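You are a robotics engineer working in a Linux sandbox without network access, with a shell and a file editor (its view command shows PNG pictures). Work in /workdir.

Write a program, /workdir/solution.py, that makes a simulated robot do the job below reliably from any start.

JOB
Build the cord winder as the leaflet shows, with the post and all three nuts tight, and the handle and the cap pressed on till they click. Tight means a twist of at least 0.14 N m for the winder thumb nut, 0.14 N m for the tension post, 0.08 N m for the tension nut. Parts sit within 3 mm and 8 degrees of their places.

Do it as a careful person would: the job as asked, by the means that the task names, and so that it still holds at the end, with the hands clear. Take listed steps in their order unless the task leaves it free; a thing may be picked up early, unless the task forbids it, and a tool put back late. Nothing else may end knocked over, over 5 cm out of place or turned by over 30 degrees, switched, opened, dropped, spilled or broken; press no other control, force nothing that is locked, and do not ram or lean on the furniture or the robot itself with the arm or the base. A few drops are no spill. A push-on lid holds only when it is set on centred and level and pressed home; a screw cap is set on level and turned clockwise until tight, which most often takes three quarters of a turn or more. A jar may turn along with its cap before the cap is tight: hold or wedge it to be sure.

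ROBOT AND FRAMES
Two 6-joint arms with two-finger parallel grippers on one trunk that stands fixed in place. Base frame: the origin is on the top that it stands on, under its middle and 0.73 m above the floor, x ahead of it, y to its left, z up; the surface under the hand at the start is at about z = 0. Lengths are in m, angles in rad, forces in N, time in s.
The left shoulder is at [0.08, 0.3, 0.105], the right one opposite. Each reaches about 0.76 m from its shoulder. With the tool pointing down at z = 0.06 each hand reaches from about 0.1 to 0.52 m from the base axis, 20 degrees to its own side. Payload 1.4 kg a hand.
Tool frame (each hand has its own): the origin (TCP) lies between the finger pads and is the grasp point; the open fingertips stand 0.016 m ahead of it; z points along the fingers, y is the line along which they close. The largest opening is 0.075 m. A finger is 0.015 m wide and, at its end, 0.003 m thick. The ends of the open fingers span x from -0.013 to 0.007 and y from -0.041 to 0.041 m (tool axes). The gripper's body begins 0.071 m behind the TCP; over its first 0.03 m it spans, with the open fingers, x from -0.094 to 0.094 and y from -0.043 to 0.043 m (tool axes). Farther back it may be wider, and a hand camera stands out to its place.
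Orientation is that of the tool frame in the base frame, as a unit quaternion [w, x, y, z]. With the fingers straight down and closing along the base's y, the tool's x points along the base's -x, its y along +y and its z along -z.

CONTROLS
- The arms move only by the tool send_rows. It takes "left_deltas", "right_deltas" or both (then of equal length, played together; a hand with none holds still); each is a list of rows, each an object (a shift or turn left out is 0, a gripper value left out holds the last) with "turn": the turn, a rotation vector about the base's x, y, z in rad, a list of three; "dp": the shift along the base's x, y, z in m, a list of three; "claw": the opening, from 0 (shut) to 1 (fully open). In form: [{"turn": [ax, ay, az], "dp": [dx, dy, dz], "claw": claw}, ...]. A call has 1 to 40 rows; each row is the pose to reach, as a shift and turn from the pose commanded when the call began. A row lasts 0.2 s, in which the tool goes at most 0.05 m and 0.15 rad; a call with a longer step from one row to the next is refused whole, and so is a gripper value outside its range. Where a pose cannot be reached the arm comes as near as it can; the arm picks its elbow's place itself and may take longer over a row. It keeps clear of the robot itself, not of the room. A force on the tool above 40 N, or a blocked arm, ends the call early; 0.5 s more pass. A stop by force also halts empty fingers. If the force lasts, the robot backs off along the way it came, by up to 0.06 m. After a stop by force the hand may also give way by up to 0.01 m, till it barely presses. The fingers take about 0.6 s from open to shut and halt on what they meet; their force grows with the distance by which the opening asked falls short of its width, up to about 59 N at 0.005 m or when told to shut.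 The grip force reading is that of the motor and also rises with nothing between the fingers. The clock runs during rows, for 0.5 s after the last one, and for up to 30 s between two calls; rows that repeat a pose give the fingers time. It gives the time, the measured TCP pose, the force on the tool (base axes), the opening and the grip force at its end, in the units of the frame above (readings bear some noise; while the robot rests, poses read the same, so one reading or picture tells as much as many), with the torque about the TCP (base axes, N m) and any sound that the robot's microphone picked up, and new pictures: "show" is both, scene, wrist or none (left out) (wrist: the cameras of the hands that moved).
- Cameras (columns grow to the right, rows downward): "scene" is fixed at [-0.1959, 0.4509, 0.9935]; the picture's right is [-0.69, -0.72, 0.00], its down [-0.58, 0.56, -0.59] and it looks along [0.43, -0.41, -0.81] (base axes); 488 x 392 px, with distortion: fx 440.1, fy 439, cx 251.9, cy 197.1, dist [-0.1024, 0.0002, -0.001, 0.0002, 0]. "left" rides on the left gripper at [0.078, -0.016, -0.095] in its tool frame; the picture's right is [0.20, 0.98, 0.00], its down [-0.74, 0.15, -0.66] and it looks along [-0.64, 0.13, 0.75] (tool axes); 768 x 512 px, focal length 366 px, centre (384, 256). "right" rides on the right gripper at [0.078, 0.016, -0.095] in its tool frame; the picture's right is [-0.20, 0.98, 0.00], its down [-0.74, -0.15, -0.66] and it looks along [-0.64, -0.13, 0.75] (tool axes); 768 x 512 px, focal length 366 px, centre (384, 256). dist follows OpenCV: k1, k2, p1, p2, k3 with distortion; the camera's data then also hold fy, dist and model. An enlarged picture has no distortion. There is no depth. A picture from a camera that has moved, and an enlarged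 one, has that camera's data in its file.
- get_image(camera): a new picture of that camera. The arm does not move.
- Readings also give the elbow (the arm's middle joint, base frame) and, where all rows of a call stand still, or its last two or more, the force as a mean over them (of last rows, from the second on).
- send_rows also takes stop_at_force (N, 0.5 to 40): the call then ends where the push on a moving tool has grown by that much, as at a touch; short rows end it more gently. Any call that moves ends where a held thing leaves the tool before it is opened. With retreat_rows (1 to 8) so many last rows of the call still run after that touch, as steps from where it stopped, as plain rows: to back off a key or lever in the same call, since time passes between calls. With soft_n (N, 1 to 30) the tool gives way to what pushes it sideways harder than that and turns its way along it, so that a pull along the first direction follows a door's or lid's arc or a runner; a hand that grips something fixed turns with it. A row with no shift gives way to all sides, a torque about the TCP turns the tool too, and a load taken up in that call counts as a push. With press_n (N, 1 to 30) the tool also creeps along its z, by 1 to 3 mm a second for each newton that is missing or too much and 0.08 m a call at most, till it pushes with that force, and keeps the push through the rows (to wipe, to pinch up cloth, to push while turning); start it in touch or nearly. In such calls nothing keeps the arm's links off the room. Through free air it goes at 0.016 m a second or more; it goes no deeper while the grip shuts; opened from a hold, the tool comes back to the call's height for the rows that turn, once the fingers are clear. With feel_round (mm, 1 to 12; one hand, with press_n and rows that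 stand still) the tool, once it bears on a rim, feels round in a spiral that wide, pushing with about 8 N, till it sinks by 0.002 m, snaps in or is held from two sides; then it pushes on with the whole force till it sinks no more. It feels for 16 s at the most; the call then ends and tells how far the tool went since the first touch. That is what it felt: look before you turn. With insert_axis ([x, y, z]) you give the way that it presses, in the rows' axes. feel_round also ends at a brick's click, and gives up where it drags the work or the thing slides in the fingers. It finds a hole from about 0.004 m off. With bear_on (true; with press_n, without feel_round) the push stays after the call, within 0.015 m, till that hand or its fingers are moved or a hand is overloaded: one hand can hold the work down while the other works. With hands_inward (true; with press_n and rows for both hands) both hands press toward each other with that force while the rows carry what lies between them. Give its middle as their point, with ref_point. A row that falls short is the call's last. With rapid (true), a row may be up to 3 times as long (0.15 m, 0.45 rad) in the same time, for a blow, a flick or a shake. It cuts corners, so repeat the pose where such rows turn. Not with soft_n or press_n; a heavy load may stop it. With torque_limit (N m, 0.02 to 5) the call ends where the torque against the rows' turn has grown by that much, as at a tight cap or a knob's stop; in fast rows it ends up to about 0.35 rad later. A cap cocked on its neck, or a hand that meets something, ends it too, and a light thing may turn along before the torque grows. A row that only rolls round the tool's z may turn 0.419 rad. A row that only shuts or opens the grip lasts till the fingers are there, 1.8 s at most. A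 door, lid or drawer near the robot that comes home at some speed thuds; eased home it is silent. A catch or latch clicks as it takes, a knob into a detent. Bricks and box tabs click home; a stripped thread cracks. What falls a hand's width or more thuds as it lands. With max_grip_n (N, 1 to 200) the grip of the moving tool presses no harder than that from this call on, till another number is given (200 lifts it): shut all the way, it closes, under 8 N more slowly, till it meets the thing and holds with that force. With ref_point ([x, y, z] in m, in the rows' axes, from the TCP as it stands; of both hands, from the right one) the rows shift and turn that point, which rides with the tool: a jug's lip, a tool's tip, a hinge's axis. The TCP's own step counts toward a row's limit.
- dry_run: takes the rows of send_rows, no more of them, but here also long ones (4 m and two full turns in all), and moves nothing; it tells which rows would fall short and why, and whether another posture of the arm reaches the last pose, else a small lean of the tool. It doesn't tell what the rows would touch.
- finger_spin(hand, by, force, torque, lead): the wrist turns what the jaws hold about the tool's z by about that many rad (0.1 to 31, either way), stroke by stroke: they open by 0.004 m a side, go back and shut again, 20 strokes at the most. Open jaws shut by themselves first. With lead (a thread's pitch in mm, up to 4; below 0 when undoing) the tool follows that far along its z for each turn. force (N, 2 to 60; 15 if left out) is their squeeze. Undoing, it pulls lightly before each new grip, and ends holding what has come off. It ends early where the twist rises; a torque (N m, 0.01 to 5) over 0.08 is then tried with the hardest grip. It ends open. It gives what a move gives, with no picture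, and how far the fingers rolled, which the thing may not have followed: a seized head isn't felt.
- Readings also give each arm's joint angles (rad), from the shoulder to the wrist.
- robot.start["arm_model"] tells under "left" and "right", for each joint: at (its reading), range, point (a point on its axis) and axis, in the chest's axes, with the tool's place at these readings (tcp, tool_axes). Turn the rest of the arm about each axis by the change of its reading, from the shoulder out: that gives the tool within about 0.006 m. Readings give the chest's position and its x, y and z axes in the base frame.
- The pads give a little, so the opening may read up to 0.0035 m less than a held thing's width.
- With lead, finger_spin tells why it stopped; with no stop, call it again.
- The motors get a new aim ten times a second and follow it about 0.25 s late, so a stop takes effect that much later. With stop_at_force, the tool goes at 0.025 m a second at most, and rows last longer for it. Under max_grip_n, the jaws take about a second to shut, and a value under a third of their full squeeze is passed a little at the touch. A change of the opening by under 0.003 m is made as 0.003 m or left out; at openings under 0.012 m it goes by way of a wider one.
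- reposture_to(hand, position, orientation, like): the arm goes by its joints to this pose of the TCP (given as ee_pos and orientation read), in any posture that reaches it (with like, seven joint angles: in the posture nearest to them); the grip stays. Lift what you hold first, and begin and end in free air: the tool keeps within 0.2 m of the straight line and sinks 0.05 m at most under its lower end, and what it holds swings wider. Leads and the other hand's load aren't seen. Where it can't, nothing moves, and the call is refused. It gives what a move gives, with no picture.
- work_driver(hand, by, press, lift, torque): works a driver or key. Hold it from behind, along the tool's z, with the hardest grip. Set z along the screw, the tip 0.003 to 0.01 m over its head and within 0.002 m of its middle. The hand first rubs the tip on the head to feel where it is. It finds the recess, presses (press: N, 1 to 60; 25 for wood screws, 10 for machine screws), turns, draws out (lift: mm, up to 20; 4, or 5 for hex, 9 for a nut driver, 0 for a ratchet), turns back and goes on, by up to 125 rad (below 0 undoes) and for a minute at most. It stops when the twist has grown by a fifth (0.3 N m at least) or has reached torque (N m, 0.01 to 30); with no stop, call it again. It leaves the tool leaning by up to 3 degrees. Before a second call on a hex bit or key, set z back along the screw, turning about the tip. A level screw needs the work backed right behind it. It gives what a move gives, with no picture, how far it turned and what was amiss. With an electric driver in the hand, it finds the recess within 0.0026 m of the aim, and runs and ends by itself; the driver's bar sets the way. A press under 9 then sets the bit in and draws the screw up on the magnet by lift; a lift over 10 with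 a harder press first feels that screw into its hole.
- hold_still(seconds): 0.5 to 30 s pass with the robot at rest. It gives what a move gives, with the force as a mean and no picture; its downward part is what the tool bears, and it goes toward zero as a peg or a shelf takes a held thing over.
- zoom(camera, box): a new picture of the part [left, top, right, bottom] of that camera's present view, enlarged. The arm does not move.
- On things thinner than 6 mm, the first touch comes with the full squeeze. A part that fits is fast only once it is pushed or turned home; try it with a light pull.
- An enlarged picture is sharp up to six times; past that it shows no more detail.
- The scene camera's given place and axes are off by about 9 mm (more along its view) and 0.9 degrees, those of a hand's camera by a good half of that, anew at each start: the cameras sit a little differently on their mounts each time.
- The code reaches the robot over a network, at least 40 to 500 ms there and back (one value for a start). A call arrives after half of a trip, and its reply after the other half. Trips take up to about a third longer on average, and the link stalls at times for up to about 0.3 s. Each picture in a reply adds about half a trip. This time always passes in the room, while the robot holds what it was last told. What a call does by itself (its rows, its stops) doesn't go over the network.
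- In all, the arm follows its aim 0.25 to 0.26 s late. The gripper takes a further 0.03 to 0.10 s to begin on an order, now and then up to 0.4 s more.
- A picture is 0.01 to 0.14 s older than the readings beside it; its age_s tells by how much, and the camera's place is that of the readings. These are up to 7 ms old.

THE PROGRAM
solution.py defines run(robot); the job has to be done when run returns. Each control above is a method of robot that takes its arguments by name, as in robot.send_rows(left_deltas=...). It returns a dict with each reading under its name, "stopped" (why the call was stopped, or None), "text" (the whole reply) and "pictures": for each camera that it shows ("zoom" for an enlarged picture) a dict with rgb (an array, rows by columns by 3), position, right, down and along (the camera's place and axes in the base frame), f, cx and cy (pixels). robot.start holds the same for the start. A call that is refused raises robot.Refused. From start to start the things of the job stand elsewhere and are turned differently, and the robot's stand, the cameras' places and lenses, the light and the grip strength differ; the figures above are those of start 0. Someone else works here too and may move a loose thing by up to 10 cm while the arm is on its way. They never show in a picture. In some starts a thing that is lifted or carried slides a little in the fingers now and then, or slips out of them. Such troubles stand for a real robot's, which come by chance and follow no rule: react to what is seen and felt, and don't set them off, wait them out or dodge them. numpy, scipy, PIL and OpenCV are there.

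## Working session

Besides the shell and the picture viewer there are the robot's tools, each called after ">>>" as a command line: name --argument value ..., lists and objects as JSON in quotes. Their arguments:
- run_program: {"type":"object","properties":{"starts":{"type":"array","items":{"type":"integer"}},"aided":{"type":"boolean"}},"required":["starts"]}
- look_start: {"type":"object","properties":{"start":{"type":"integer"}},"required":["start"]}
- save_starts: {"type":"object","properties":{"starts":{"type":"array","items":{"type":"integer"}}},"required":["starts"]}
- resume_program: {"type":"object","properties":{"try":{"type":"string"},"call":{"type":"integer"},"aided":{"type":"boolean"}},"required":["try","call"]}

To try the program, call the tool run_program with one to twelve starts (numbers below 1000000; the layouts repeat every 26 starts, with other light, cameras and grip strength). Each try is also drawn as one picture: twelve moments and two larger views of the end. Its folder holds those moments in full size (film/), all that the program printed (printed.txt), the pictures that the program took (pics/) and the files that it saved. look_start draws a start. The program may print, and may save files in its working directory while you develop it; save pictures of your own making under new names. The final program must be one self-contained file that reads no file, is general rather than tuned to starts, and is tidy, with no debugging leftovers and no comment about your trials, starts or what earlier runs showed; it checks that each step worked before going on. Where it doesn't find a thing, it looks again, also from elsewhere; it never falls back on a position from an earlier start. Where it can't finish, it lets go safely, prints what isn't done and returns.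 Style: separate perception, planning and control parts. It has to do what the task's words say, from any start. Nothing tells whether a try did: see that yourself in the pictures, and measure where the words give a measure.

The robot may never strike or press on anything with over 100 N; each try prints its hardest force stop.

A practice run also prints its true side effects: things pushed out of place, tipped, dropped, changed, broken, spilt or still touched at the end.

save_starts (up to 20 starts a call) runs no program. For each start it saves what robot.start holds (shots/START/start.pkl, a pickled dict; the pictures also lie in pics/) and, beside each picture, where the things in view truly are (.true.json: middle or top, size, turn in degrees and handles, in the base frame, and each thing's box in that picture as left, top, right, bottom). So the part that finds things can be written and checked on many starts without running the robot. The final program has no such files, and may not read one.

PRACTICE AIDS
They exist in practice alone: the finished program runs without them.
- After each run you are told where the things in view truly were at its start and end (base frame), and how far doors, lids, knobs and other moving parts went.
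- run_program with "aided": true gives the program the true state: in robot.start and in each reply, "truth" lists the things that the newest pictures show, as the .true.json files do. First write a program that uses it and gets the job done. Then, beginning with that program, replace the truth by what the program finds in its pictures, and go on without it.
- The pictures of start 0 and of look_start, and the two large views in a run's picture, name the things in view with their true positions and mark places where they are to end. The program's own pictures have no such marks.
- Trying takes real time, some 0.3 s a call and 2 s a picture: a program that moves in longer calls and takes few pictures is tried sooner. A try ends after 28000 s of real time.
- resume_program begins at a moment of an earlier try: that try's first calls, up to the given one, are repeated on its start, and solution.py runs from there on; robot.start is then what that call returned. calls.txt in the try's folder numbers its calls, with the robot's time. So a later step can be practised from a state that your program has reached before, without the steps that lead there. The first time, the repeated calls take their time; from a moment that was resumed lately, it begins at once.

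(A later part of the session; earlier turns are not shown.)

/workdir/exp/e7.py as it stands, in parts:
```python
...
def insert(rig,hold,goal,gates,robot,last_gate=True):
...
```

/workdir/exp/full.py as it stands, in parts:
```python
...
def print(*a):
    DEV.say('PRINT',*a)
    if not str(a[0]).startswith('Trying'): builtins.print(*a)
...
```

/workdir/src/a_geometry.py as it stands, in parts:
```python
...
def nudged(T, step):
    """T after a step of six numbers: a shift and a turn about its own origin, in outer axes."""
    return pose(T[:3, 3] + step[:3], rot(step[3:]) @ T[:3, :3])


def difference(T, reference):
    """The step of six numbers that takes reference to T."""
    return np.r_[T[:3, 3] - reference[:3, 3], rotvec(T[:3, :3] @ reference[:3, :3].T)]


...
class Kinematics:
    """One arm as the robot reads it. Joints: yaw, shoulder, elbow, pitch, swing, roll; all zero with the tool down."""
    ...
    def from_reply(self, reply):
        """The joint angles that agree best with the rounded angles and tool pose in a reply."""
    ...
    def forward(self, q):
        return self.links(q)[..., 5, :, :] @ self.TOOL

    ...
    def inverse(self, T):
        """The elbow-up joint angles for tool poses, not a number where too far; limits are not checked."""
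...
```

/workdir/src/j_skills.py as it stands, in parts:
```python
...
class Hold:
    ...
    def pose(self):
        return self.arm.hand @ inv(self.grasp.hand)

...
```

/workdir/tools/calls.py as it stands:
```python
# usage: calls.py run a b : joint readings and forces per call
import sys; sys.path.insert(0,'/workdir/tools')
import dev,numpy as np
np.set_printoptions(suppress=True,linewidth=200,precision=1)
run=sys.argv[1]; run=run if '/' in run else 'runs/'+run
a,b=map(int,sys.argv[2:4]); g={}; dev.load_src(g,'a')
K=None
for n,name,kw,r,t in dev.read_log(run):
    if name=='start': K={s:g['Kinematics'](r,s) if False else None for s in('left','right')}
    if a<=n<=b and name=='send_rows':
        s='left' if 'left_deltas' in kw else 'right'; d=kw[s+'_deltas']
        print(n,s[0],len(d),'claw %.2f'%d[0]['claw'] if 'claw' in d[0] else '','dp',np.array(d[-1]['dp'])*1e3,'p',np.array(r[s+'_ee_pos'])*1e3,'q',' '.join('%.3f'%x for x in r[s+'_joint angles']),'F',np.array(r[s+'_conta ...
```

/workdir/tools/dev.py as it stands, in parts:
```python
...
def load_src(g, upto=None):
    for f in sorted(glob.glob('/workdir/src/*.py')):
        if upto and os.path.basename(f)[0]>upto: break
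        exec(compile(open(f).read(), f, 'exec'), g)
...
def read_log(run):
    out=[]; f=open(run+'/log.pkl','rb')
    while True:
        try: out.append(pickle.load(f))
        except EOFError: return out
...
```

```bash
cd /workdir; cat > /tmp/d2.py <<'E'
import sys; sys.path.insert(0,'/workdir/tools')
import dev,numpy as np
np.set_printoptions(suppress=True,linewidth=200,precision=1)
dev.load_src(globals(),'a')
L=dev.read_log('runs/012_start0'); K=Kinematics('right',L[0][3])
def go(f,show=False):
    R=[]
    for n,name,kw,r,t in L:
        if name=='reposture_to' and kw['hand']=='right':
            w,x,y,z=kw['orientation']; C=pose(kw['position'],Rotation.from_quat([x,y,z,w]).as_matrix())
        if name=='send_rows' and 'right_deltas' in kw:
            d=kw['right_deltas'][-1]; C=nudged(C,f(np.r_[d['dp'],d['turn']]))
            q=K.from_reply(r); R.append((n,*((q-K.inverse(C))*1e3),*(difference(K.forward(q),C)*1e3)))
    a=np.array(R); return a
for name,f in dict(none=lambda d:d,r4=lambda d:np.r_[np.round(d[:3],4),d[3:]],r3=lambda d:np.r_[np.round(d[:3],3),d[3:]],dead=lambda d:np.r_[d[:3]*(np.linalg.norm(d[:3])>5e-4),d[3:]]).items():
    a=go(f); print(name,[np.median(a[(a[:,0]>lo)&(a[:,0]<lo+60),1]).round(1) for lo in (300,600,700,780,850,920,980,1075)])
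a=go(lambda d:d)
for i in np.where((a[:,0]>895)&(a[:,0]<925)|(a[:,0]>1060)&(a[:,0]<1090))[0]: print(int(a[i,0]),a[i,1:7],a[i,7:])
E
python3 /tmp/d2.py
```

```text
none [np.float64(0.0), np.float64(-2.2), np.float64(-5.3), np.float64(-4.0), np.float64(-4.4), np.float64(-10.6), np.float64(-10.0), np.float64(-10.1)]
r4 [np.float64(1.2), np.float64(1.0), np.float64(-0.3), np.float64(2.2), np.float64(4.2), np.float64(0.7), np.float64(-1.6), np.float64(0.3)]
r3 [np.float64(2.6), np.float64(-5.5), np.float64(-27.1), np.float64(-31.2), np.float64(-38.7), np.float64(-53.2), np.float64(-47.2), np.float64(-39.9)]
dead [np.float64(0.1), np.float64(-1.6), np.float64(-8.1), np.float64(-8.5), np.float64(-10.8), np.float64(-17.8), np.float64(-16.0), np.float64(-13.6)]
896 [  2.5  10.5  -8.  -14.1   6.8  37.9] [ 3.7  2.8 -1.5 12.8 -6.8 40.3]
897 [  0.8  11.1  -8.  -13.4   8.   42.1] [ 3.7  2.3 -1.5 13.1 -5.4 42.8]
898 [  5.   10.   -7.9 -15.2   5.5  61.8] [ 3.4  2.2 -1.4 12.8 -9.6 66.7]
899 [-0.1  0.6  0.1 -3.7  4.4 15.3] [ 0.4  0.4 -0.2  5.5 -0.7 15.3]
900 [-1.5  0.4  0.3 -3.7  0.7 15.2] [ 0.9 -0.5 -0.3  2.4 -2.6 13.7]
901 [ -7.3  -7.2  15.3 -10.   -3.5   4.3] [ 0.5 -3.  -1.9 -1.9 -3.6 -3.1]
904 [  1.   -0.6 -15.9   4.3   8.2  -6.1] [  3.8  -1.2   3.3  -3.8 -16.4  -3.6]
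907 [ 9.7  0.5 -3.7 -6.6 -8.6  3.4] [  1.5  -0.7  -1.2 -11.8   5.3  16.1]
910 [  1.9  26.6 -18.4   5.5 -11.6   4. ] [-1.  -1.9 -5.2 10.8 10.7  9.9]
911 [  5.7  -0.8 -24.1  17.6 -11.5  -7.3] [ 0.6 -3.3  3.8 -5.9 12.5  4.3]
912 [  0.7 -11.4 -24.8  32.4   5.2  -6.3] [ 1.5 -2.9  9.8 -0.8 -2.5 -6.6]
913 [ -7.1  16.5 -13.5   8.6  16.4  -6.3] [  0.8  -2.5  -0.4  15.8 -10.8 -18.9]
914 [ -3.5  16.9 -15.3   9.1  14.6  -6.3] [  1.6  -2.4  -0.4  14.7  -9.3 -14.6]
915 [  8.5   2.8   2.9 -19.3   3.  -10.3] [ 3.4 -1.9 -3.1 -9.4  0.2 -1.3]
916 [-17.3 -12.    2.4   9.4  17.2  15.4] [-0.5 -3.2 -0.6 -3.9  9.   3.6]
919 [-9.1  3.7 -0.4  7.5  5.9  0.5] [-0.5 -2.1 -1.9 -5.2 10.6 -4.6]
920 [-23.  -11.2 -14.4 -13.4  12.5  15.8] [  6.5   1.1   8.7  20.8 -21.5  -5. ]
921 [-17.9   1.8  24.2 -16.2   9.4  13.1] [ -1.   -5.3  -7.8 -13.1  11.4  -3.6]
922 [-17.7  -4.8  14.5  -5.8   4.2  19.4] [  0.   -5.9  -3.8 -16.6   4.7  -3.6]
923 [-6.5 -3.8  0.8  9.8 -5.4  5.2] [ -0.1  -3.7  -0.5 -11.8   1.7  -7.3]
924 [-0.1  0.1 -0.4  9.5 -8.7  0.1] [ -0.5  -2.5  -0.6 -11.    1.8  -6.2]
1061 [-0.   1.4 -0.4 -3.4 -0.2  6.8] [ 0.6 -0.  -0.3  0.5 -2.5  6.7]
1062 [-7.5  1.7 -0.1 -3.4  0.9  5.8] [ 1.3 -1.5 -0.4  1.4 -1.6 -1.7]
1063 [-12.2  12.6  11.3  -8.8   1.7   1.6] [ -0.3  -2.9  -5.5  -2.7  14.9 -10.6]
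1066 [-7.4 10.6 -3.1 -6.7 11.6  4.1] [ 2.   0.5 -1.6 10.7  3.3 -2.1]
1069 [ -1.6   2.6  -5.4  -0.3 -11.9  11.8] [  0.5  -3.1   0.4 -12.2   0.7  10.3]
1072 [ -7.6   3.7 -13.8   3.8  -7.8  11.2] [ 2.1 -4.1  2.  -9.4 -3.5  3.7]
1073 [ -4.9   5.5  -0.1 -10.7  -6.9   4.3] [ 1.4 -2.9 -1.6 -8.2 -2.9 -0.5]
1074 [ -8.8   2.4 -15.6   6.5   4.1  11.4] [ 2.9 -2.6  2.9  1.8 -7.9  2.6]
1075 [ -7.8  -7.  -33.2  34.2  -5.   11.2] [ 2.7 -3.9  8.8 -6.6 -4.2  3.3]
1076 [ -9.3  13.8 -12.8   4.1   4.   12.7] [ 1.6 -2.3  0.3  5.4  3.5  3.5]
1077 [ -7.7  12.1 -10.5   3.3   4.2  10.9] [ 1.3 -1.8  0.1  5.5  3.2  3.2]
1078 [-10.3  17.9  11.8 -17.5  -3.9  11. ] [-1.  -3.  -6.4  0.1 12.6  0.7]
1079 [-17.8 -15.7   4.8  -5.5  -6.6  20.6] [  1.9  -5.5   2.   -1.2 -18.3   2.8]
1082 [ -9.7  -8.4  -4.6   3.1 -12.8  12.8] [  2.1  -4.3   2.4  -9.1 -13.8   3.1]
1083 [-10.7  -0.5   0.8   1.  -10.7   9.2] [  1.   -4.4  -0.6 -10.5  -2.3  -1.5]
1084 [ -6.3   0.7  -0.9  -9.9 -13.8   4.2] [  3.7  -3.   -0.9 -10.5 -13.7  -2.1]
1085 [ -6.9   0.5  -0.4  -9.4 -12.7   4.7] [  3.4  -3.   -0.9  -9.7 -12.7  -2.2]
1086 [ -5.6  -0.5  -0.   -9.9 -12.9   0.4] [  3.4  -2.6  -0.8  -9.7 -13.4  -5.1]
1087 [-16.6 -14.7 -24.8  20.5   6.2  17.5] [  3.7  -2.4   9.5  11.6 -17.1   0.9]
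1088 [-16.5   8.4  12.6  -9.    7.9  17.4] [-0.5 -3.4 -4.6  4.3 12.9  0.9]
1089 [ -5.5   0.2   0.4  -2.  -10.4   2.3] [ 1.4 -2.8 -0.7 -9.5 -4.4 -3.1]
```

```bash
cd /workdir; python3 tools/calls.py 012_start0 396 411; python3 tools/calls.py 012_start0 421 431; python3 tools/calls.py 012_start0 1152 1156;  cat src/g_planning.py
```

```text
396 l 8  dp [ 4.5 -6.5 47.2] p [357.3 379.2  69.6] q -0.328 0.197 0.000 1.813 1.131 1.698 1.293 F [-1.1  0.1 -2.2] gap 25.2  
397 l 23  dp [ -50.7 -359.2   52. ] p [311.4  20.4 129.9] q 0.852 0.504 0.000 1.157 1.398 1.501 -0.393 F [-2.1  1.7 -3.2] gap 25.2  
398 l 6  dp [-31.3 -38.7 -18.4] p [279.8 -20.1 106.2] q 0.990 0.529 0.000 1.213 1.316 1.475 -0.574 F [ 3.3 -4.   0.3] gap 25.2  
401 l 2  dp [ 5.9  3.7 -4.9] p [282.2 -18.2 100.7] q 0.984 0.522 0.000 1.244 1.286 1.478 -0.583 F [ 1.4 -2.3  0.5] gap 25.2  
402 l 1  dp [ 0.6 -2.3 -5.8] p [284.  -20.5 100. ] q 0.986 0.524 0.000 1.246 1.274 1.484 -0.581 F [-0.3 -1.1  1.4] gap 25.2  
403 l 1  dp [-3.4  2.  -0.5] p [283.1 -18.7 100. ] q 0.984 0.524 0.000 1.246 1.285 1.482 -0.583 F [-1.1  0.9 -1.2] gap 25.2  
404 l 1  dp [ 1.3 -3.9 -0.3] p [283.1 -20.5 100. ] q 0.984 0.524 0.000 1.246 1.278 1.478 -0.581 F [ 0.3 -0.2  0.5] gap 25.2  
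405 l 1  dp [-0.3  4.3  0.5] p [282.3 -17.9 100.3] q 0.984 0.524 0.000 1.246 1.288 1.482 -0.581 F [ 0.3 -1.6  0.2] gap 25.2  
406 l 5  dp [-2.7 -3.4 -4. ] p [280.4 -19.   93. ] q 0.988 0.515 0.000 1.286 1.250 1.477 -0.583 F [ 1.6 -3.7  1.3] gap 25.2  
407 l 2  dp [5.3 2.  6.1] p [281.9 -17.6  93.2] q 0.983 0.517 0.000 1.283 1.253 1.478 -0.590 F [ 0.5  1.  -1.1] gap 25.2  
408 l 1  dp [ 0.1 -1.7 -9.4] p [283.6 -19.7  93.1] q 0.986 0.517 0.000 1.285 1.244 1.484 -0.588 F [ 0.4 -0.4 -1.1] gap 25.2  
409 l 5  dp [-4.3  0.6 -5.2] p [282.3 -19.5  83.2] q 0.988 0.515 0.000 1.325 1.206 1.480 -0.588 F [ 1.1 -0.9  0.6] gap 25.2  
410 l 5  dp [  1.    1.3 -26.4] p [283.2 -18.7  65.8] q 0.983 0.517 0.000 1.393 1.134 1.478 -0.588 F [-0.2 -1.1  0.1] gap 25.2  
411 l 6  dp [-1.6 -0.8 -9.9] p [281.5 -19.9  57. ] q 0.990 0.518 0.000 1.424 1.096 1.484 -0.585 F [ 0.   0.  -0.9] gap 25.2  
421 l 12 claw 0.42 dp [ 24.3  14.  -40.8] p [162.8 193.6  53.8] q 0.372 0.347 0.000 2.100 1.388 1.278 0.328 F [-0.8  0.1 -0.4] gap 32.2  
424 l 5  dp [-20.9  -1.6 -15.9] p [143.7 193.7  40.4] q 0.396 0.332 0.000 2.197 1.307 1.255 0.347 F [ 0.5 -0.1  0.3] gap 32.2  
425 l 1  dp [ 2.1 -0.7 -0.7] p [143.9 193.4  40.1] q 0.398 0.333 0.000 2.197 1.306 1.255 0.347 F [-1.  -0.5 -0.6] gap 32.2  
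426 l 5  dp [ -3.4   1.5 -17.9] p [143.5 193.   28.1] q 0.400 0.372 0.000 2.211 1.260 1.255 0.349 F [1.4 0.4 6.1] gap 32.2  
427 l 7  dp [ 0.9  1.  -6.5] p [144.  193.4  27.9] q 0.394 0.372 0.000 2.211 1.258 1.255 0.347 F [ 3.6  0.  11.2] gap 32.2  
428 l 1  dp [ 5.3 -3.6 16.6] p [144.3 193.1  29.1] q 0.398 0.370 0.000 2.208 1.264 1.255 0.347 F [-1.3  0.2 -1.1] gap 32.2  
429 l 1  dp [ 0.7 -1.   0.9] p [146.7 191.4  28.9] q 0.401 0.370 0.000 2.197 1.264 1.255 0.353 F [-0.2  0.7 -0.8] gap 32.2  
430 l 1 claw 0.00 dp [0. 0. 0.] p [147.4 190.8  29.5] q 0.401 0.367 0.000 2.196 1.264 1.253 0.353 F [ 0.8 -0.8 -0.6] gap 18.0  
431 l 8  dp [15.6  5.3 29.6] p [162.7 193.2  60.1] q 0.370 0.333 0.000 2.091 1.412 1.274 0.330 F [-2.2  0.  -0.9] gap 18.0  
1152 r 5  dp [  0.8   2.7 -20.6] p [ 257.  -218.1   48.7] q 0.440 -0.157 0.000 2.260 0.929 1.464 -0.677 F [0.5 0.  1.2] gap 40.6  
1153 r 5  dp [ -1.    0.3 -17.1] p [ 256.  -218.2   36.2] q 0.435 -0.145 0.000 2.300 0.874 1.459 -0.670 F [-1.7 -2.4  7.8] gap 40.6  
1154 r 7  dp [ 0.4 -0.3 -6.4] p [ 256.7 -217.4   34.8] q 0.436 -0.154 0.000 2.314 0.855 1.456 -0.675 F [-1.2 -4.7 11.6] gap 40.6  
1155 r 1  dp [-2.9 -5.4 14. ] p [ 254.  -220.5   36.1] q 0.429 -0.162 0.000 2.316 0.871 1.456 -0.682 F [1.5 1.9 0. ] gap 40.6  
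1156 r 1 claw 0.00 dp [0. 0. 0.] p [ 255.6 -226.2   36.7] q 0.422 -0.169 0.000 2.321 0.869 1.482 -0.686 F [-0.2 -0.3  0.4] gap 0.0  


# ======================================================================================
# Planning: free space, routes, grasps and places
# ======================================================================================

CLEAR_SIGHT = unit([0, -0.38, 1])  # in a hand camera's axes: midway between the fingertips and the picture's edge


class Room:
    """The table and everything that is known to stand on it."""

    HORIZON = 30 * MM

    def __init__(self, things=()):
        self.things = list(things)

    def without(self, *things):
        return Room(thing for thing in self.things if thing not in things)

    def gaps(self, centres, radii, horizon):
        """The gap between each sphere and the nearest thing, as far as a horizon."""
        gaps, radii = np.full(len(centres), horizon), np.broadcast_to(radii, len(centres))
        squares = np.einsum("ij,ij->i", centres, centres)
        for thing in self.things:
            middle, reach = thing.middle, thing.mesh.size + horizon
            near = np.flatnonzero(squares - 2 * np.einsum("ij,j->i", centres, middle) + middle @ middle < (radii + reach) ** 2)
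            if len(near):
                distances = thing.mesh.distance(apply(inv(thing.pose), centres[near])) - radii[near]
                gaps[near] = np.minimum(gaps[near], distances)
        return gaps

    def clearance(self, spheres):
        """For each set of spheres (x, y, z, radius), the least gap to the table or a thing."""
        gaps = self.gaps(spheres[..., :3].reshape(-1, 3), spheres[..., 3].ravel(), self.HORIZON).reshape(spheres.shape[:-1])
        return np.minimum(gaps, spheres[..., 2] - spheres[..., 3]).min(-1)


def placed_spheres(poses, spheres):
    centres = apply_each(poses, spheres[:, :3])
    return np.concatenate([centres, np.broadcast_to(spheres[:, 3:], (*centres.shape[:-1], 1))], -1)


def backed_off(hand, lift, draw=0.0):
    """A hand's pose raised by lift and drawn back along its fingers."""
    return shifted(hand, lift * EZ - draw * hand[..., :3, 2])


class Body:
    """One arm in the room, with its fingers at some gap and perhaps a load, given as spheres in the hand's frame."""

    LEVERS = np.array([0.45, 0.45, 0.4, 0.25, 0.2, 0.14])
    HIGH = np.array([-0.2, 0.12, -0.12, 0.0])
    MARGIN, JOINT_MARGIN = 16 * MM, 0.04

    def __init__(self, arm, room, gap, load=None):
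        self.arm, self.room = arm, room
        self.spheres = hand_spheres(gap) if load is None else np.vstack([hand_spheres(gap), load])

    def clearance(self, q):
        links = self.arm.links(q)
        spheres = [placed_spheres(links[..., i, :, :], group) for i, group in ARM_SPHERES.items()]
        return self.room.clearance(np.concatenate([*spheres, placed_spheres(self.arm.hand(q), self.spheres)], -2))

    def reaches(self, q):
        return self.arm.kinematics.margin(q) > self.JOINT_MARGIN

    def approach_cost(self, hands, lift, draw=0.0, needed=0.0):
        """What it costs to come to each of the hand's poses, along the fingers by draw and then down by lift.

        It is infinite where it cannot be done."""
        way = [backed_off(hands, height) for height in (0, *np.arange(6 * MM, lift, 12 * MM), lift)]
        way += [backed_off(hands, lift, share * draw) for share in (0.5, 1) if draw]
        q = self.arm.solve(np.stack(way, 1))
        margins = self.arm.kinematics.margin(q).min(1)
        costs, able = np.full(len(hands), np.inf), margins > self.JOINT_MARGIN
        if able.any():
            able[able] = self.clearance(q[able, 0]) > needed
        if able.any():
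            gaps = self.clearance(q[able, 1:]).min(1)
            tight = np.maximum(1 - gaps / (7 * MM), 0)
            costs[able] = np.where(gaps > needed, 0.1 / margins[able] + 4 * tight ** 2, np.inf)
        return costs

    def length(self, path):
        return np.linalg.norm(np.diff(path, axis=0) * self.LEVERS, axis=1).sum()

    def is_free(self, a, b, ends, growth=0.15):
        """Whether the joints can run straight from a to b; near some ends the gap may be as small as it is there."""
        q = np.linspace(a, b, int(self.length([a, b]) / (12 * MM)) + 2)
        needed = np.full(len(q), self.MARGIN)
        for end, gap in ends:
            needed = np.minimum(needed, gap - 1.5 * MM + growth * np.linalg.norm((q - end) * self.LEVERS, axis=1))
        return (self.clearance(q) >= needed).all()

    def ways_out(self, q, ends):
        """Free ways from q: straight up, and from there on toward the folded pose. Their tops join the ends."""
        ways, rise, here = [], [q], [(q, self.clearance(q))]
        for lift in (0, 25, 50, 75, 110):
            top = self.arm.solve(shifted(self.arm.hand(q), lift * MM * EZ)) if lift else q
            if lift and not (self.reaches(top) and self.is_free(q, top, here, 0.0)):
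                break
            rise = [q, top] if lift else rise
            ways.append(rise)
            ends.append((top, self.clearance(top)))
            for share in (0.35, 0.7, 1.0):
                folded = top + share * np.r_[0, self.HIGH - top[1:5], 0]
                if not self.is_free(top, folded, ends):
                    break
                ways.append([*rise, folded])
        return ways

    def route(self, start, goal):
        """Joint angles to pass through, the goal included, or None."""
        ends = [(q, self.clearance(q)) for q in (start, goal)]
        if self.is_free(start, goal, ends):
            return [goal]
        outs, ins = (self.ways_out(q, ends) for q in (start, goal))
        pairs = sorted(((a, b) for a in outs for b in ins),
                       key=lambda pair: self.length([*pair[0], *pair[1][::-1]]) + 0.03 * (len(pair[0]) + len(pair[1])))
        for a, b in pairs[:30] + pairs[30::4]:
            if self.is_free(a[-1], b[-1], ends):
                return [*a[1:], *b[::-1]]
        random = np.random.default_rng(0)
        for _ in range(150):
            a, b = (ways[random.integers(len(ways))] for ways in (outs, ins))
            via = (a[-1] + b[-1]) / 2 + random.normal(0, [0.3, 0.3, 0.3, 0.4, 0.5, 1.0])
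            if self.reaches(via) and self.is_free(a[-1], via, ends) and self.is_free(via, b[-1], ends):
                return [*a[1:], via, *b[::-1]]
        return None


class Grasp:
    """A pose of the hand in a part's frame, and the width of the part between the fingers."""

    PAD = np.array([0, 0, 10 * MM])
    ROOM_TO_TAKE, ROOM_TO_LEAVE, OVER_GROUND = (13 * MM, 7 * MM), 6 * MM, 1.5 * MM

    def __init__(self, kind, hand, width, cost=0.0):
        self.kind, self.hand, self.width, self.cost = kind, hand, width, cost

    @property
    def lean(self):
        """The angle between the fingers and the part's downward axis."""
        return np.pi - tilt_of(self.hand)

    @property
    def span(self):
        """The gap that open fingers need; more than the width where they stand askew to the part."""
        return self.width + 22 * MM * (abs(self.hand[2, 1]) > 0.2)

    @property
    def load(self):
        return placed_spheres(inv(self.hand), self.kind.skin)

    @property
    def key(self):
        """The same for grasps that differ only by a turn that the part allows."""
        rows = self.hand[:3] if self.kind.sides else self.hand[2]
        return (self.width, *np.round(rows * [15, 15, 15, 300]).ravel())

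    def closed(self, hand=None):
        """The grasp once the fingers, from this or another pose, have brought the part's axis midway between them."""
        hand = self.hand if hand is None else hand
        pad = apply(hand, self.PAD)
        hand = turned(hand, swing_between(hand[:3, 1], hand[:3, 1] * [1, 1, 0]), pad)
        return Grasp(self.kind, shifted(hand, -(pad @ hand[:3, 1]) * hand[:3, 1]), self.width, self.cost)


def closing_directions(part, waist, awkward):
    R = part.pose[:3, :3]
    if part.kind.sides:
        directions = [R @ heading(angle * DEG) for angle in part.kind.sides[waist]]
        return [d for d in directions if abs(d[2]) < 0.5]
    level = np.cross(R[:, 2], EZ)
    if np.linalg.norm(level) > 0.55:
        variants = lattice([0, 30, -30], [0, 18, -18]) * DEG if awkward else [(0, 0)]
        return [rot(skew * EZ) @ rot(roll * R[:, 2]) @ unit(sign * level) for sign in (1, -1) for skew, roll in variants]
    directions = [unit(np.cross(R[:, 2], heading(angle))) for angle in full_circle(24)]
    return [d for d in directions if abs(d[2]) < 0.3]


def grasps_of(part, ground=0.0, awkward=False):
    """The ways in which the fingers fit round a part as it lies over a ground; the awkward ones turn it as they close."""
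    kind, T, grasps = part.kind, part.pose, []
    back, rise = inv(T), T[2, 2]
    for waist, (radius, low, high) in enumerate(kind.waists):
        heights = [low + 6 * MM] if rise > 0.8 else [high - 6 * MM] if rise < -0.8 else np.linspace(low + 5 * MM, high - 3 * MM, 3)
        for closing in closing_directions(part, waist, awkward):
            down = -T[:3, 2] * np.sign(rise) if abs(rise) > 0.8 else unit(closing * closing[2] - EZ)
            for lean in np.array([0, 8, 16, 24, 30, 34, 38, 41, 45, 50, 56, -8, -16, -24, -32, -37, -41, -46, -52]) * DEG:
                along = rot(closing * lean) @ down
                R = np.c_[np.cross(closing, along), closing, along]
                for height in heights:
                    hand = back @ pose(apply(T, height * EZ) - R @ Grasp.PAD, R)
                    if rise > 0.6:
                        hand = shifted(hand, max(low - apply(hand, FINGER_TIP)[:, 2].min(), 0) * EZ)
                    lowest = apply(T @ hand, FINGER_TIP)[:, 2].min() - abs(closing[2]) * (radius + 8 * MM)
                    hand = shifted(hand, max(ground + Grasp.OVER_GROUND - lowest, 0) * back[:3, 2])
                    cost = 2.0 * waist + (lean / (50 * DEG)) ** 2 + 6 * abs(closing[2]) + 4 * abs(hand[2, 1])
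                    grasps.append(Grasp(kind, hand, 2 * radius, cost))
    return grasps


def room_below(part, grasp, gap, ground):
    """How far open fingers could sink from a grasp before they meet the ground or a ledge of the part."""
    tips = apply(part.pose @ grasp.hand, np.vstack([FINGER_TIP + sign * (gap / 2 + 1.5 * MM) * EY for sign in (1, -1)]))
    depths = [depth for depth in np.arange(0, 6, 0.5) * MM if part.mesh.distance(apply(inv(part.pose), tips - depth * EZ)).min() < 0]
    return min([tips[:, 2].min() - ground, *depths])


class Taking:
    """A grasp that an arm can come down on, with the gap to which it opens."""

    LIFT, DRAW = 15 * MM, 23 * MM

    def __init__(self, arm, grasp, gap, cost):
        self.arm, self.grasp, self.gap, self.cost = arm, grasp, gap, cost


def takings_of(arm, room, part, grasps):
    """The grasps that the arm can make, the cheapest first."""
    found = []
    for span in {grasp.span for grasp in grasps}:
        waiting = [grasp for grasp in grasps if grasp.span == span]
        for extra, spare in enumerate(Grasp.ROOM_TO_TAKE):
            if not waiting:
                break
            gap = min(span + spare, FULL_OPENING)
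            hands = part.pose @ np.array([grasp.hand for grasp in waiting])
            costs = Body(arm, room.without(part), gap).approach_cost(hands, Taking.LIFT, Taking.DRAW)
            for i in np.flatnonzero(costs < np.inf):
                if part.mesh.distance(apply(waiting[i].hand, hand_spheres(gap)[:, :3])).min() < 1.5 * MM:
                    costs[i] = np.inf
            found += [Taking(arm, g, gap, g.cost + cost + 1.5 * extra) for g, cost in zip(waiting, costs) if cost < np.inf]
            waiting = [g for g, cost in zip(waiting, costs) if cost > 2]
    return sorted(found, key=lambda taking: taking.cost)


class Goal:
    """Poses in which a part may be left, each with a cost, and the lift from which it has to come down on them."""

    def __init__(self, poses, costs, lift):
        self.poses, self.costs, self.lift = poses, np.broadcast_to(costs, len(poses)), lift

    def best(self, arm, room, grasp, needed=0.0):
        """The cost and the pose of the best way to leave a part so held, with a gap that is needed to other things."""
        hands = self.poses @ grasp.hand
        leans = np.pi - tilt_of(hands)
        costs = np.where(leans < 65 * DEG, self.costs + 2 * (leans / (50 * DEG)) ** 2, np.inf)
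        body, least, best = Body(arm, room, grasp.width + Grasp.ROOM_TO_LEAVE), np.inf, None
        for batch in np.array_split(np.argsort(costs), len(costs) // 60 + 1):
            batch = batch[costs[batch] < least]
            if len(batch):
                totals = costs[batch] + body.approach_cost(hands[batch], self.lift, needed=needed)
                if totals.min() < least:
                    least, best = totals.min(), self.poses[batch[totals.argmin()]]
        return least, best


def free_spots(room, ground, arms, part, count=8):
    """Roomy places within the outline of ground points that one of the arms reaches with ease, and their costs."""
    faces = ConvexHull(ground[:, :2]).equations
    spots = lattice(np.arange(0.1, 0.62, 0.02), np.arange(-0.56, 0.57, 0.02), [8 * MM])
    spots = spots[(spots[:, :2] @ faces[:, :2].T + faces[:, 2]).max(1) < 0]
    gaps = room.gaps(spots, np.linalg.norm(part.mesh.vertices[:, :2], axis=1).max(), 70 * MM)
    costs = np.where(gaps > 14 * MM, (1 - gaps / (70 * MM)) ** 2 * 6, np.inf) + np.linalg.norm(spots - part.middle, axis=1)
    strains = [((np.linalg.norm((spots - arm.kinematics.origin)[:, :2], axis=1) - 0.31) / 0.14) ** 4 for arm in arms]
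    costs, chosen = costs + np.min(strains, 0), []
    ranks = costs + 2.0 * (np.max(strains, 0) > 1.5)
    while len(chosen) < count and ranks.min() < 14:
        chosen.append((spots[ranks.argmin()] * [1, 1, 0], costs[ranks.argmin()]))
        distances = np.linalg.norm(spots - spots[ranks.argmin()], axis=1)
        ranks = np.where(distances < 0.05, np.inf, ranks + 1.5 * (distances < 0.15))
    return chosen


class Layover:
    """Places on the table where a part can be left, no further from upright than it is, each with a cost."""

    TURNS, LIFT = hinged(twist(EZ), full_circle(12)), 35 * MM

    def __init__(self, part, spots):
        self.kind = kind = part.kind
        rests = [rest for rest in kind.rests if kind.stands or abs(rest[2, 2]) < 0.9]
        most = max(tilt_of(part.pose), min(tilt_of(rest) for rest in rests)) + 25 * DEG
        self.rests = [self.settled(kind, rest) for rest in rests if tilt_of(rest) < most]
        self.places = np.array([shifted(self.TURNS, spot) for spot, _ in spots]).reshape(-1, 4, 4)
        self.costs = [np.repeat([cost for _, cost in spots], len(self.TURNS)) for _ in self.rests]

    @staticmethod
    def settled(kind, T):
        """The pose on the table with its middle over the origin and, if the part is round, its axis leaning toward x."""
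        if not kind.sides:
            T = turned(T, -azimuth(T[:3, 2]) * EZ)
        return kind.grounded(shifted(T, -apply(T, kind.mesh.centre)), 0.0)

    def look_ahead(self, rooms, goal_for):
        """Add to each place what it costs to take the part on from there; rooms holds the room of each arm."""
        for rest, costs in zip(self.rests, self.costs):
            grasps = {grasp.key: grasp for grasp in grasps_of(Thing(self.kind.mesh, rest, self.kind))}.values()
            onward = np.full(len(costs), np.inf)
            for arm, room in rooms.items():
                ways = [(g.cost + goal_for(g).best(arm, room, g)[0], g) for g in grasps]
                for cost, g in sorted((way for way in ways if way[0] < np.inf), key=lambda way: way[0])[:10]:
                    body = Body(arm, room, min(g.width + Grasp.ROOM_TO_TAKE[0], FULL_OPENING))
                    onward = np.minimum(onward, cost + body.approach_cost(self.places @ rest @ g.hand, Taking.LIFT, Taking.DRAW, MM))
            onward = onward.reshape(-1, len(self.TURNS))
            if abs(rest[2, 2]) > 0.98 and not self.kind.sides:
                onward[:] = onward.min(1, keepdims=True)
            costs += (onward + sum(np.isinf(np.roll(onward, step, 1)) for step in (1, -1))).ravel()
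        return self

    def goal_for(self, grasp):
        """The poses for a part so held: in a rest, or so near it that it drops into it."""
        kind, closing, poses, totals = self.kind, grasp.hand[:3, 1], [np.eye(4)[None]], [[np.inf]]
        for rest, costs in zip(self.rests, self.costs):
            tilts = [tilt_of(rest), np.pi - tilt_of(rest)][:1 + kind.reversible]
            downs = [-rest[2, :3]] if kind.sides else [rot(unit(closing * [1, 1, 0]) * sign * tilt) @ -EZ for tilt in tilts
                                                       for sign in ((1, -1) if np.sin(tilt) > 0.1 else (1,))]
            for down in downs:
                lean = angle_between(down, grasp.hand[:3, 2])
                for slack in () if abs(down @ closing) > 0.2 or lean > 60 * DEG else (0, 4, -4, 8, -8) if lean > 35 * DEG else (0,):
                    T = pose(rotation=rot(swing_between(rot(closing * slack * DEG) @ down, -EZ)))
                    if angle_between(T[:3, :3] @ grasp.hand[:3, 2], -EZ) < min(lean + 1e-3, 52 * DEG):
                        poses.append(self.places @ self.settled(kind, T))
                        totals.append(costs + (slack / 5) ** 2)
        return Goal(np.concatenate(poses), np.concatenate(totals), self.LIFT)


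def plan_transfer(rooms, takings, goal_for):
    """The cheapest of the takings, counting the way to leave the part; goal_for gives the Goal for a grasp."""
    best, least, known = None, np.inf, {}
    for taking in takings:
        if taking.cost >= least:
            break
        held = taking.grasp.closed()
        key = taking.arm.side, held.key
        if key not in known:
            known[key] = goal_for(held).best(taking.arm, rooms[taking.arm], held)[0]
        if taking.cost + known[key] < least:
            best, least = taking, taking.cost + known[key]
    return least, best


def plan_fetching(rooms, part, takings, goal_for, spots):
    """The first move on the way to a goal: a taking, and the layover on the table that it leads to, if one is needed."""
    plans, layover = [], None
    for moves in range(1, 5):
        cost, taking = plan_transfer(rooms, takings, goal_for)
        plans.append((cost + 2 * moves, taking, layover))
        if min(plan[0] for plan in plans) < 7 + 6 * moves or not takings or not spots or moves == 4:
            break
        layover = Layover(part, spots).look_ahead(rooms, goal_for)
        goal_for = layover.goal_for
    return min(plans, key=lambda plan: plan[0])


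def random_postures(arm, count=20000):
    """Joint angles with the hand well over the table and its camera looking down."""
    low, high = [-2.0, -0.7, -0.6, -1.7, -0.9, -1.95], [2.0, 0.9, 0.8, -0.08, 0.9, 1.95]
    q = np.random.default_rng(1).uniform(low, high, (count, 6))
    hands = np.concatenate([arm.hand(batch) for batch in np.array_split(q, 20)])
    return q[(hands[:, 2, 3] > 0.09) & (hands[:, 2, 3] < 0.42) & ((hands @ arm.mount)[:, 2, 2] < -0.45)]


def sharpness(view, q, points):
    """For each posture and point, the pixels to a millimetre of table; zero where the hand's camera would not see it."""
    cameras = view.arm.camera(q)
    seen = apply_each(inv(cameras), points)
    pixels = view.picture.project(seen)
    u, v = np.clip(pixels, 0, view.picture.bounds[1]).astype(int).transpose(2, 0, 1)
    clear = view.picture.contains(pixels, 20) & (seen[..., 2] > 0.05) & ~view.hand_mask(view.picture, 16)[v, u]
    distances = np.linalg.norm(seen, axis=-1)
    steepness = (cameras[:, None, 2, 3] - points[:, 2]) / distances
    return clear * (steepness > 0.45) * view.picture.f * MM / distances * np.sqrt(np.abs(steepness))


def viewing_postures(body, start, point, radius, avoid=(), axis=None):
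    """Joint angles that give a near, slanting and unhindered view of a point, the best first.

    avoid: directions not to look from. axis: a level direction along which to look, if it can be done."""
    arm = body.arm
    lean, side, roll, distances = lattice([-0.5, -0.25, 0, 0.25, 0.5, 0.8], [-0.6, -0.3, 0, 0.3, 0.6], np.linspace(-1.9, 1.9, 9),
                                          [0.19, 0.23, 0.28, 0.35]).T
    hands = upright(*point, azimuth(point - arm.kinematics.origin)) @ hinged(twist(EY), -lean) @ hinged(twist(EX), side)
    hands = hands @ hinged(twist(EZ), roll) @ pose(rotation=Kinematics.TOOL[:3, :3])
    targets = apply(arm.mount, CLEAR_SIGHT * distances[:, None])
    hands[:, :3, 3] -= np.einsum("nij,nj->ni", hands[:, :3, :3], targets)
    q = arm.solve(hands)
    able = body.reaches(q) & (hands[:, 2, 3] > 0.08)
    q, distances, directions = q[able], distances[able], unit((hands[able] @ arm.mount)[:, :3, 3] - point)
    costs = (np.arccos(directions[:, 2]) / (38 * DEG) - 1) ** 2 * 3 + 8 * np.abs(distances - 4.2 * radius)
    costs += np.linalg.norm((q - start) * Body.LEVERS, axis=1)
    for direction in avoid:
        costs += 4 * np.maximum(directions @ direction - 0.5, 0)
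    if axis is not None:
        costs += 8 * np.maximum(0.55 - np.abs(directions @ axis), 0)
    lines = point + directions[:, None] * np.linspace(radius + 12 * MM, 0.17, 12)[:, None]
    gaps = body.room.gaps(lines.reshape(-1, 3), 0.0, Room.HORIZON).reshape(-1, 12).min(1)
    return q[np.argsort(costs + 3 * np.maximum(1 - gaps / min(radius, 15 * MM), 0))]


def screwing_arcs(body, hand, axis, needed):
    """The unbroken ranges of turns about a vertical axis through which the hand can go, each as lowest and highest."""
    turns = np.arange(-6.3, 6.3, 0.05)
    q = body.arm.solve(hinged(twist(EZ, axis), turns) @ hand)
    free = body.arm.kinematics.margin(q) > 0.08
    free[free] = body.clearance(q[free]) > needed
    return [(turns[span][0], turns[span][-1]) for span, in ndimage.find_objects(ndimage.label(free)[0])]


def arc_nearest(arcs, least=40 * DEG):
    """Of the arcs that are not shorter than least, the one nearest to no turn at all, or None."""
    return min((arc for arc in arcs if arc[1] - arc[0] > least), key=lambda arc: max(arc[0], -arc[1]), default=None)


def first_reachable(body, start, postures, tries=12):
    """The route to the first of the postures that is clear of everything and can be got to, or None."""
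    for batch in np.array_split(postures, len(postures) // 60 + 1):
        for q in batch[body.clearance(batch) > Body.MARGIN + 4 * MM] if len(batch) else ():
            route, tries = body.route(start, q), tries - 1
            if route or not tries:
                return route
    return None
```

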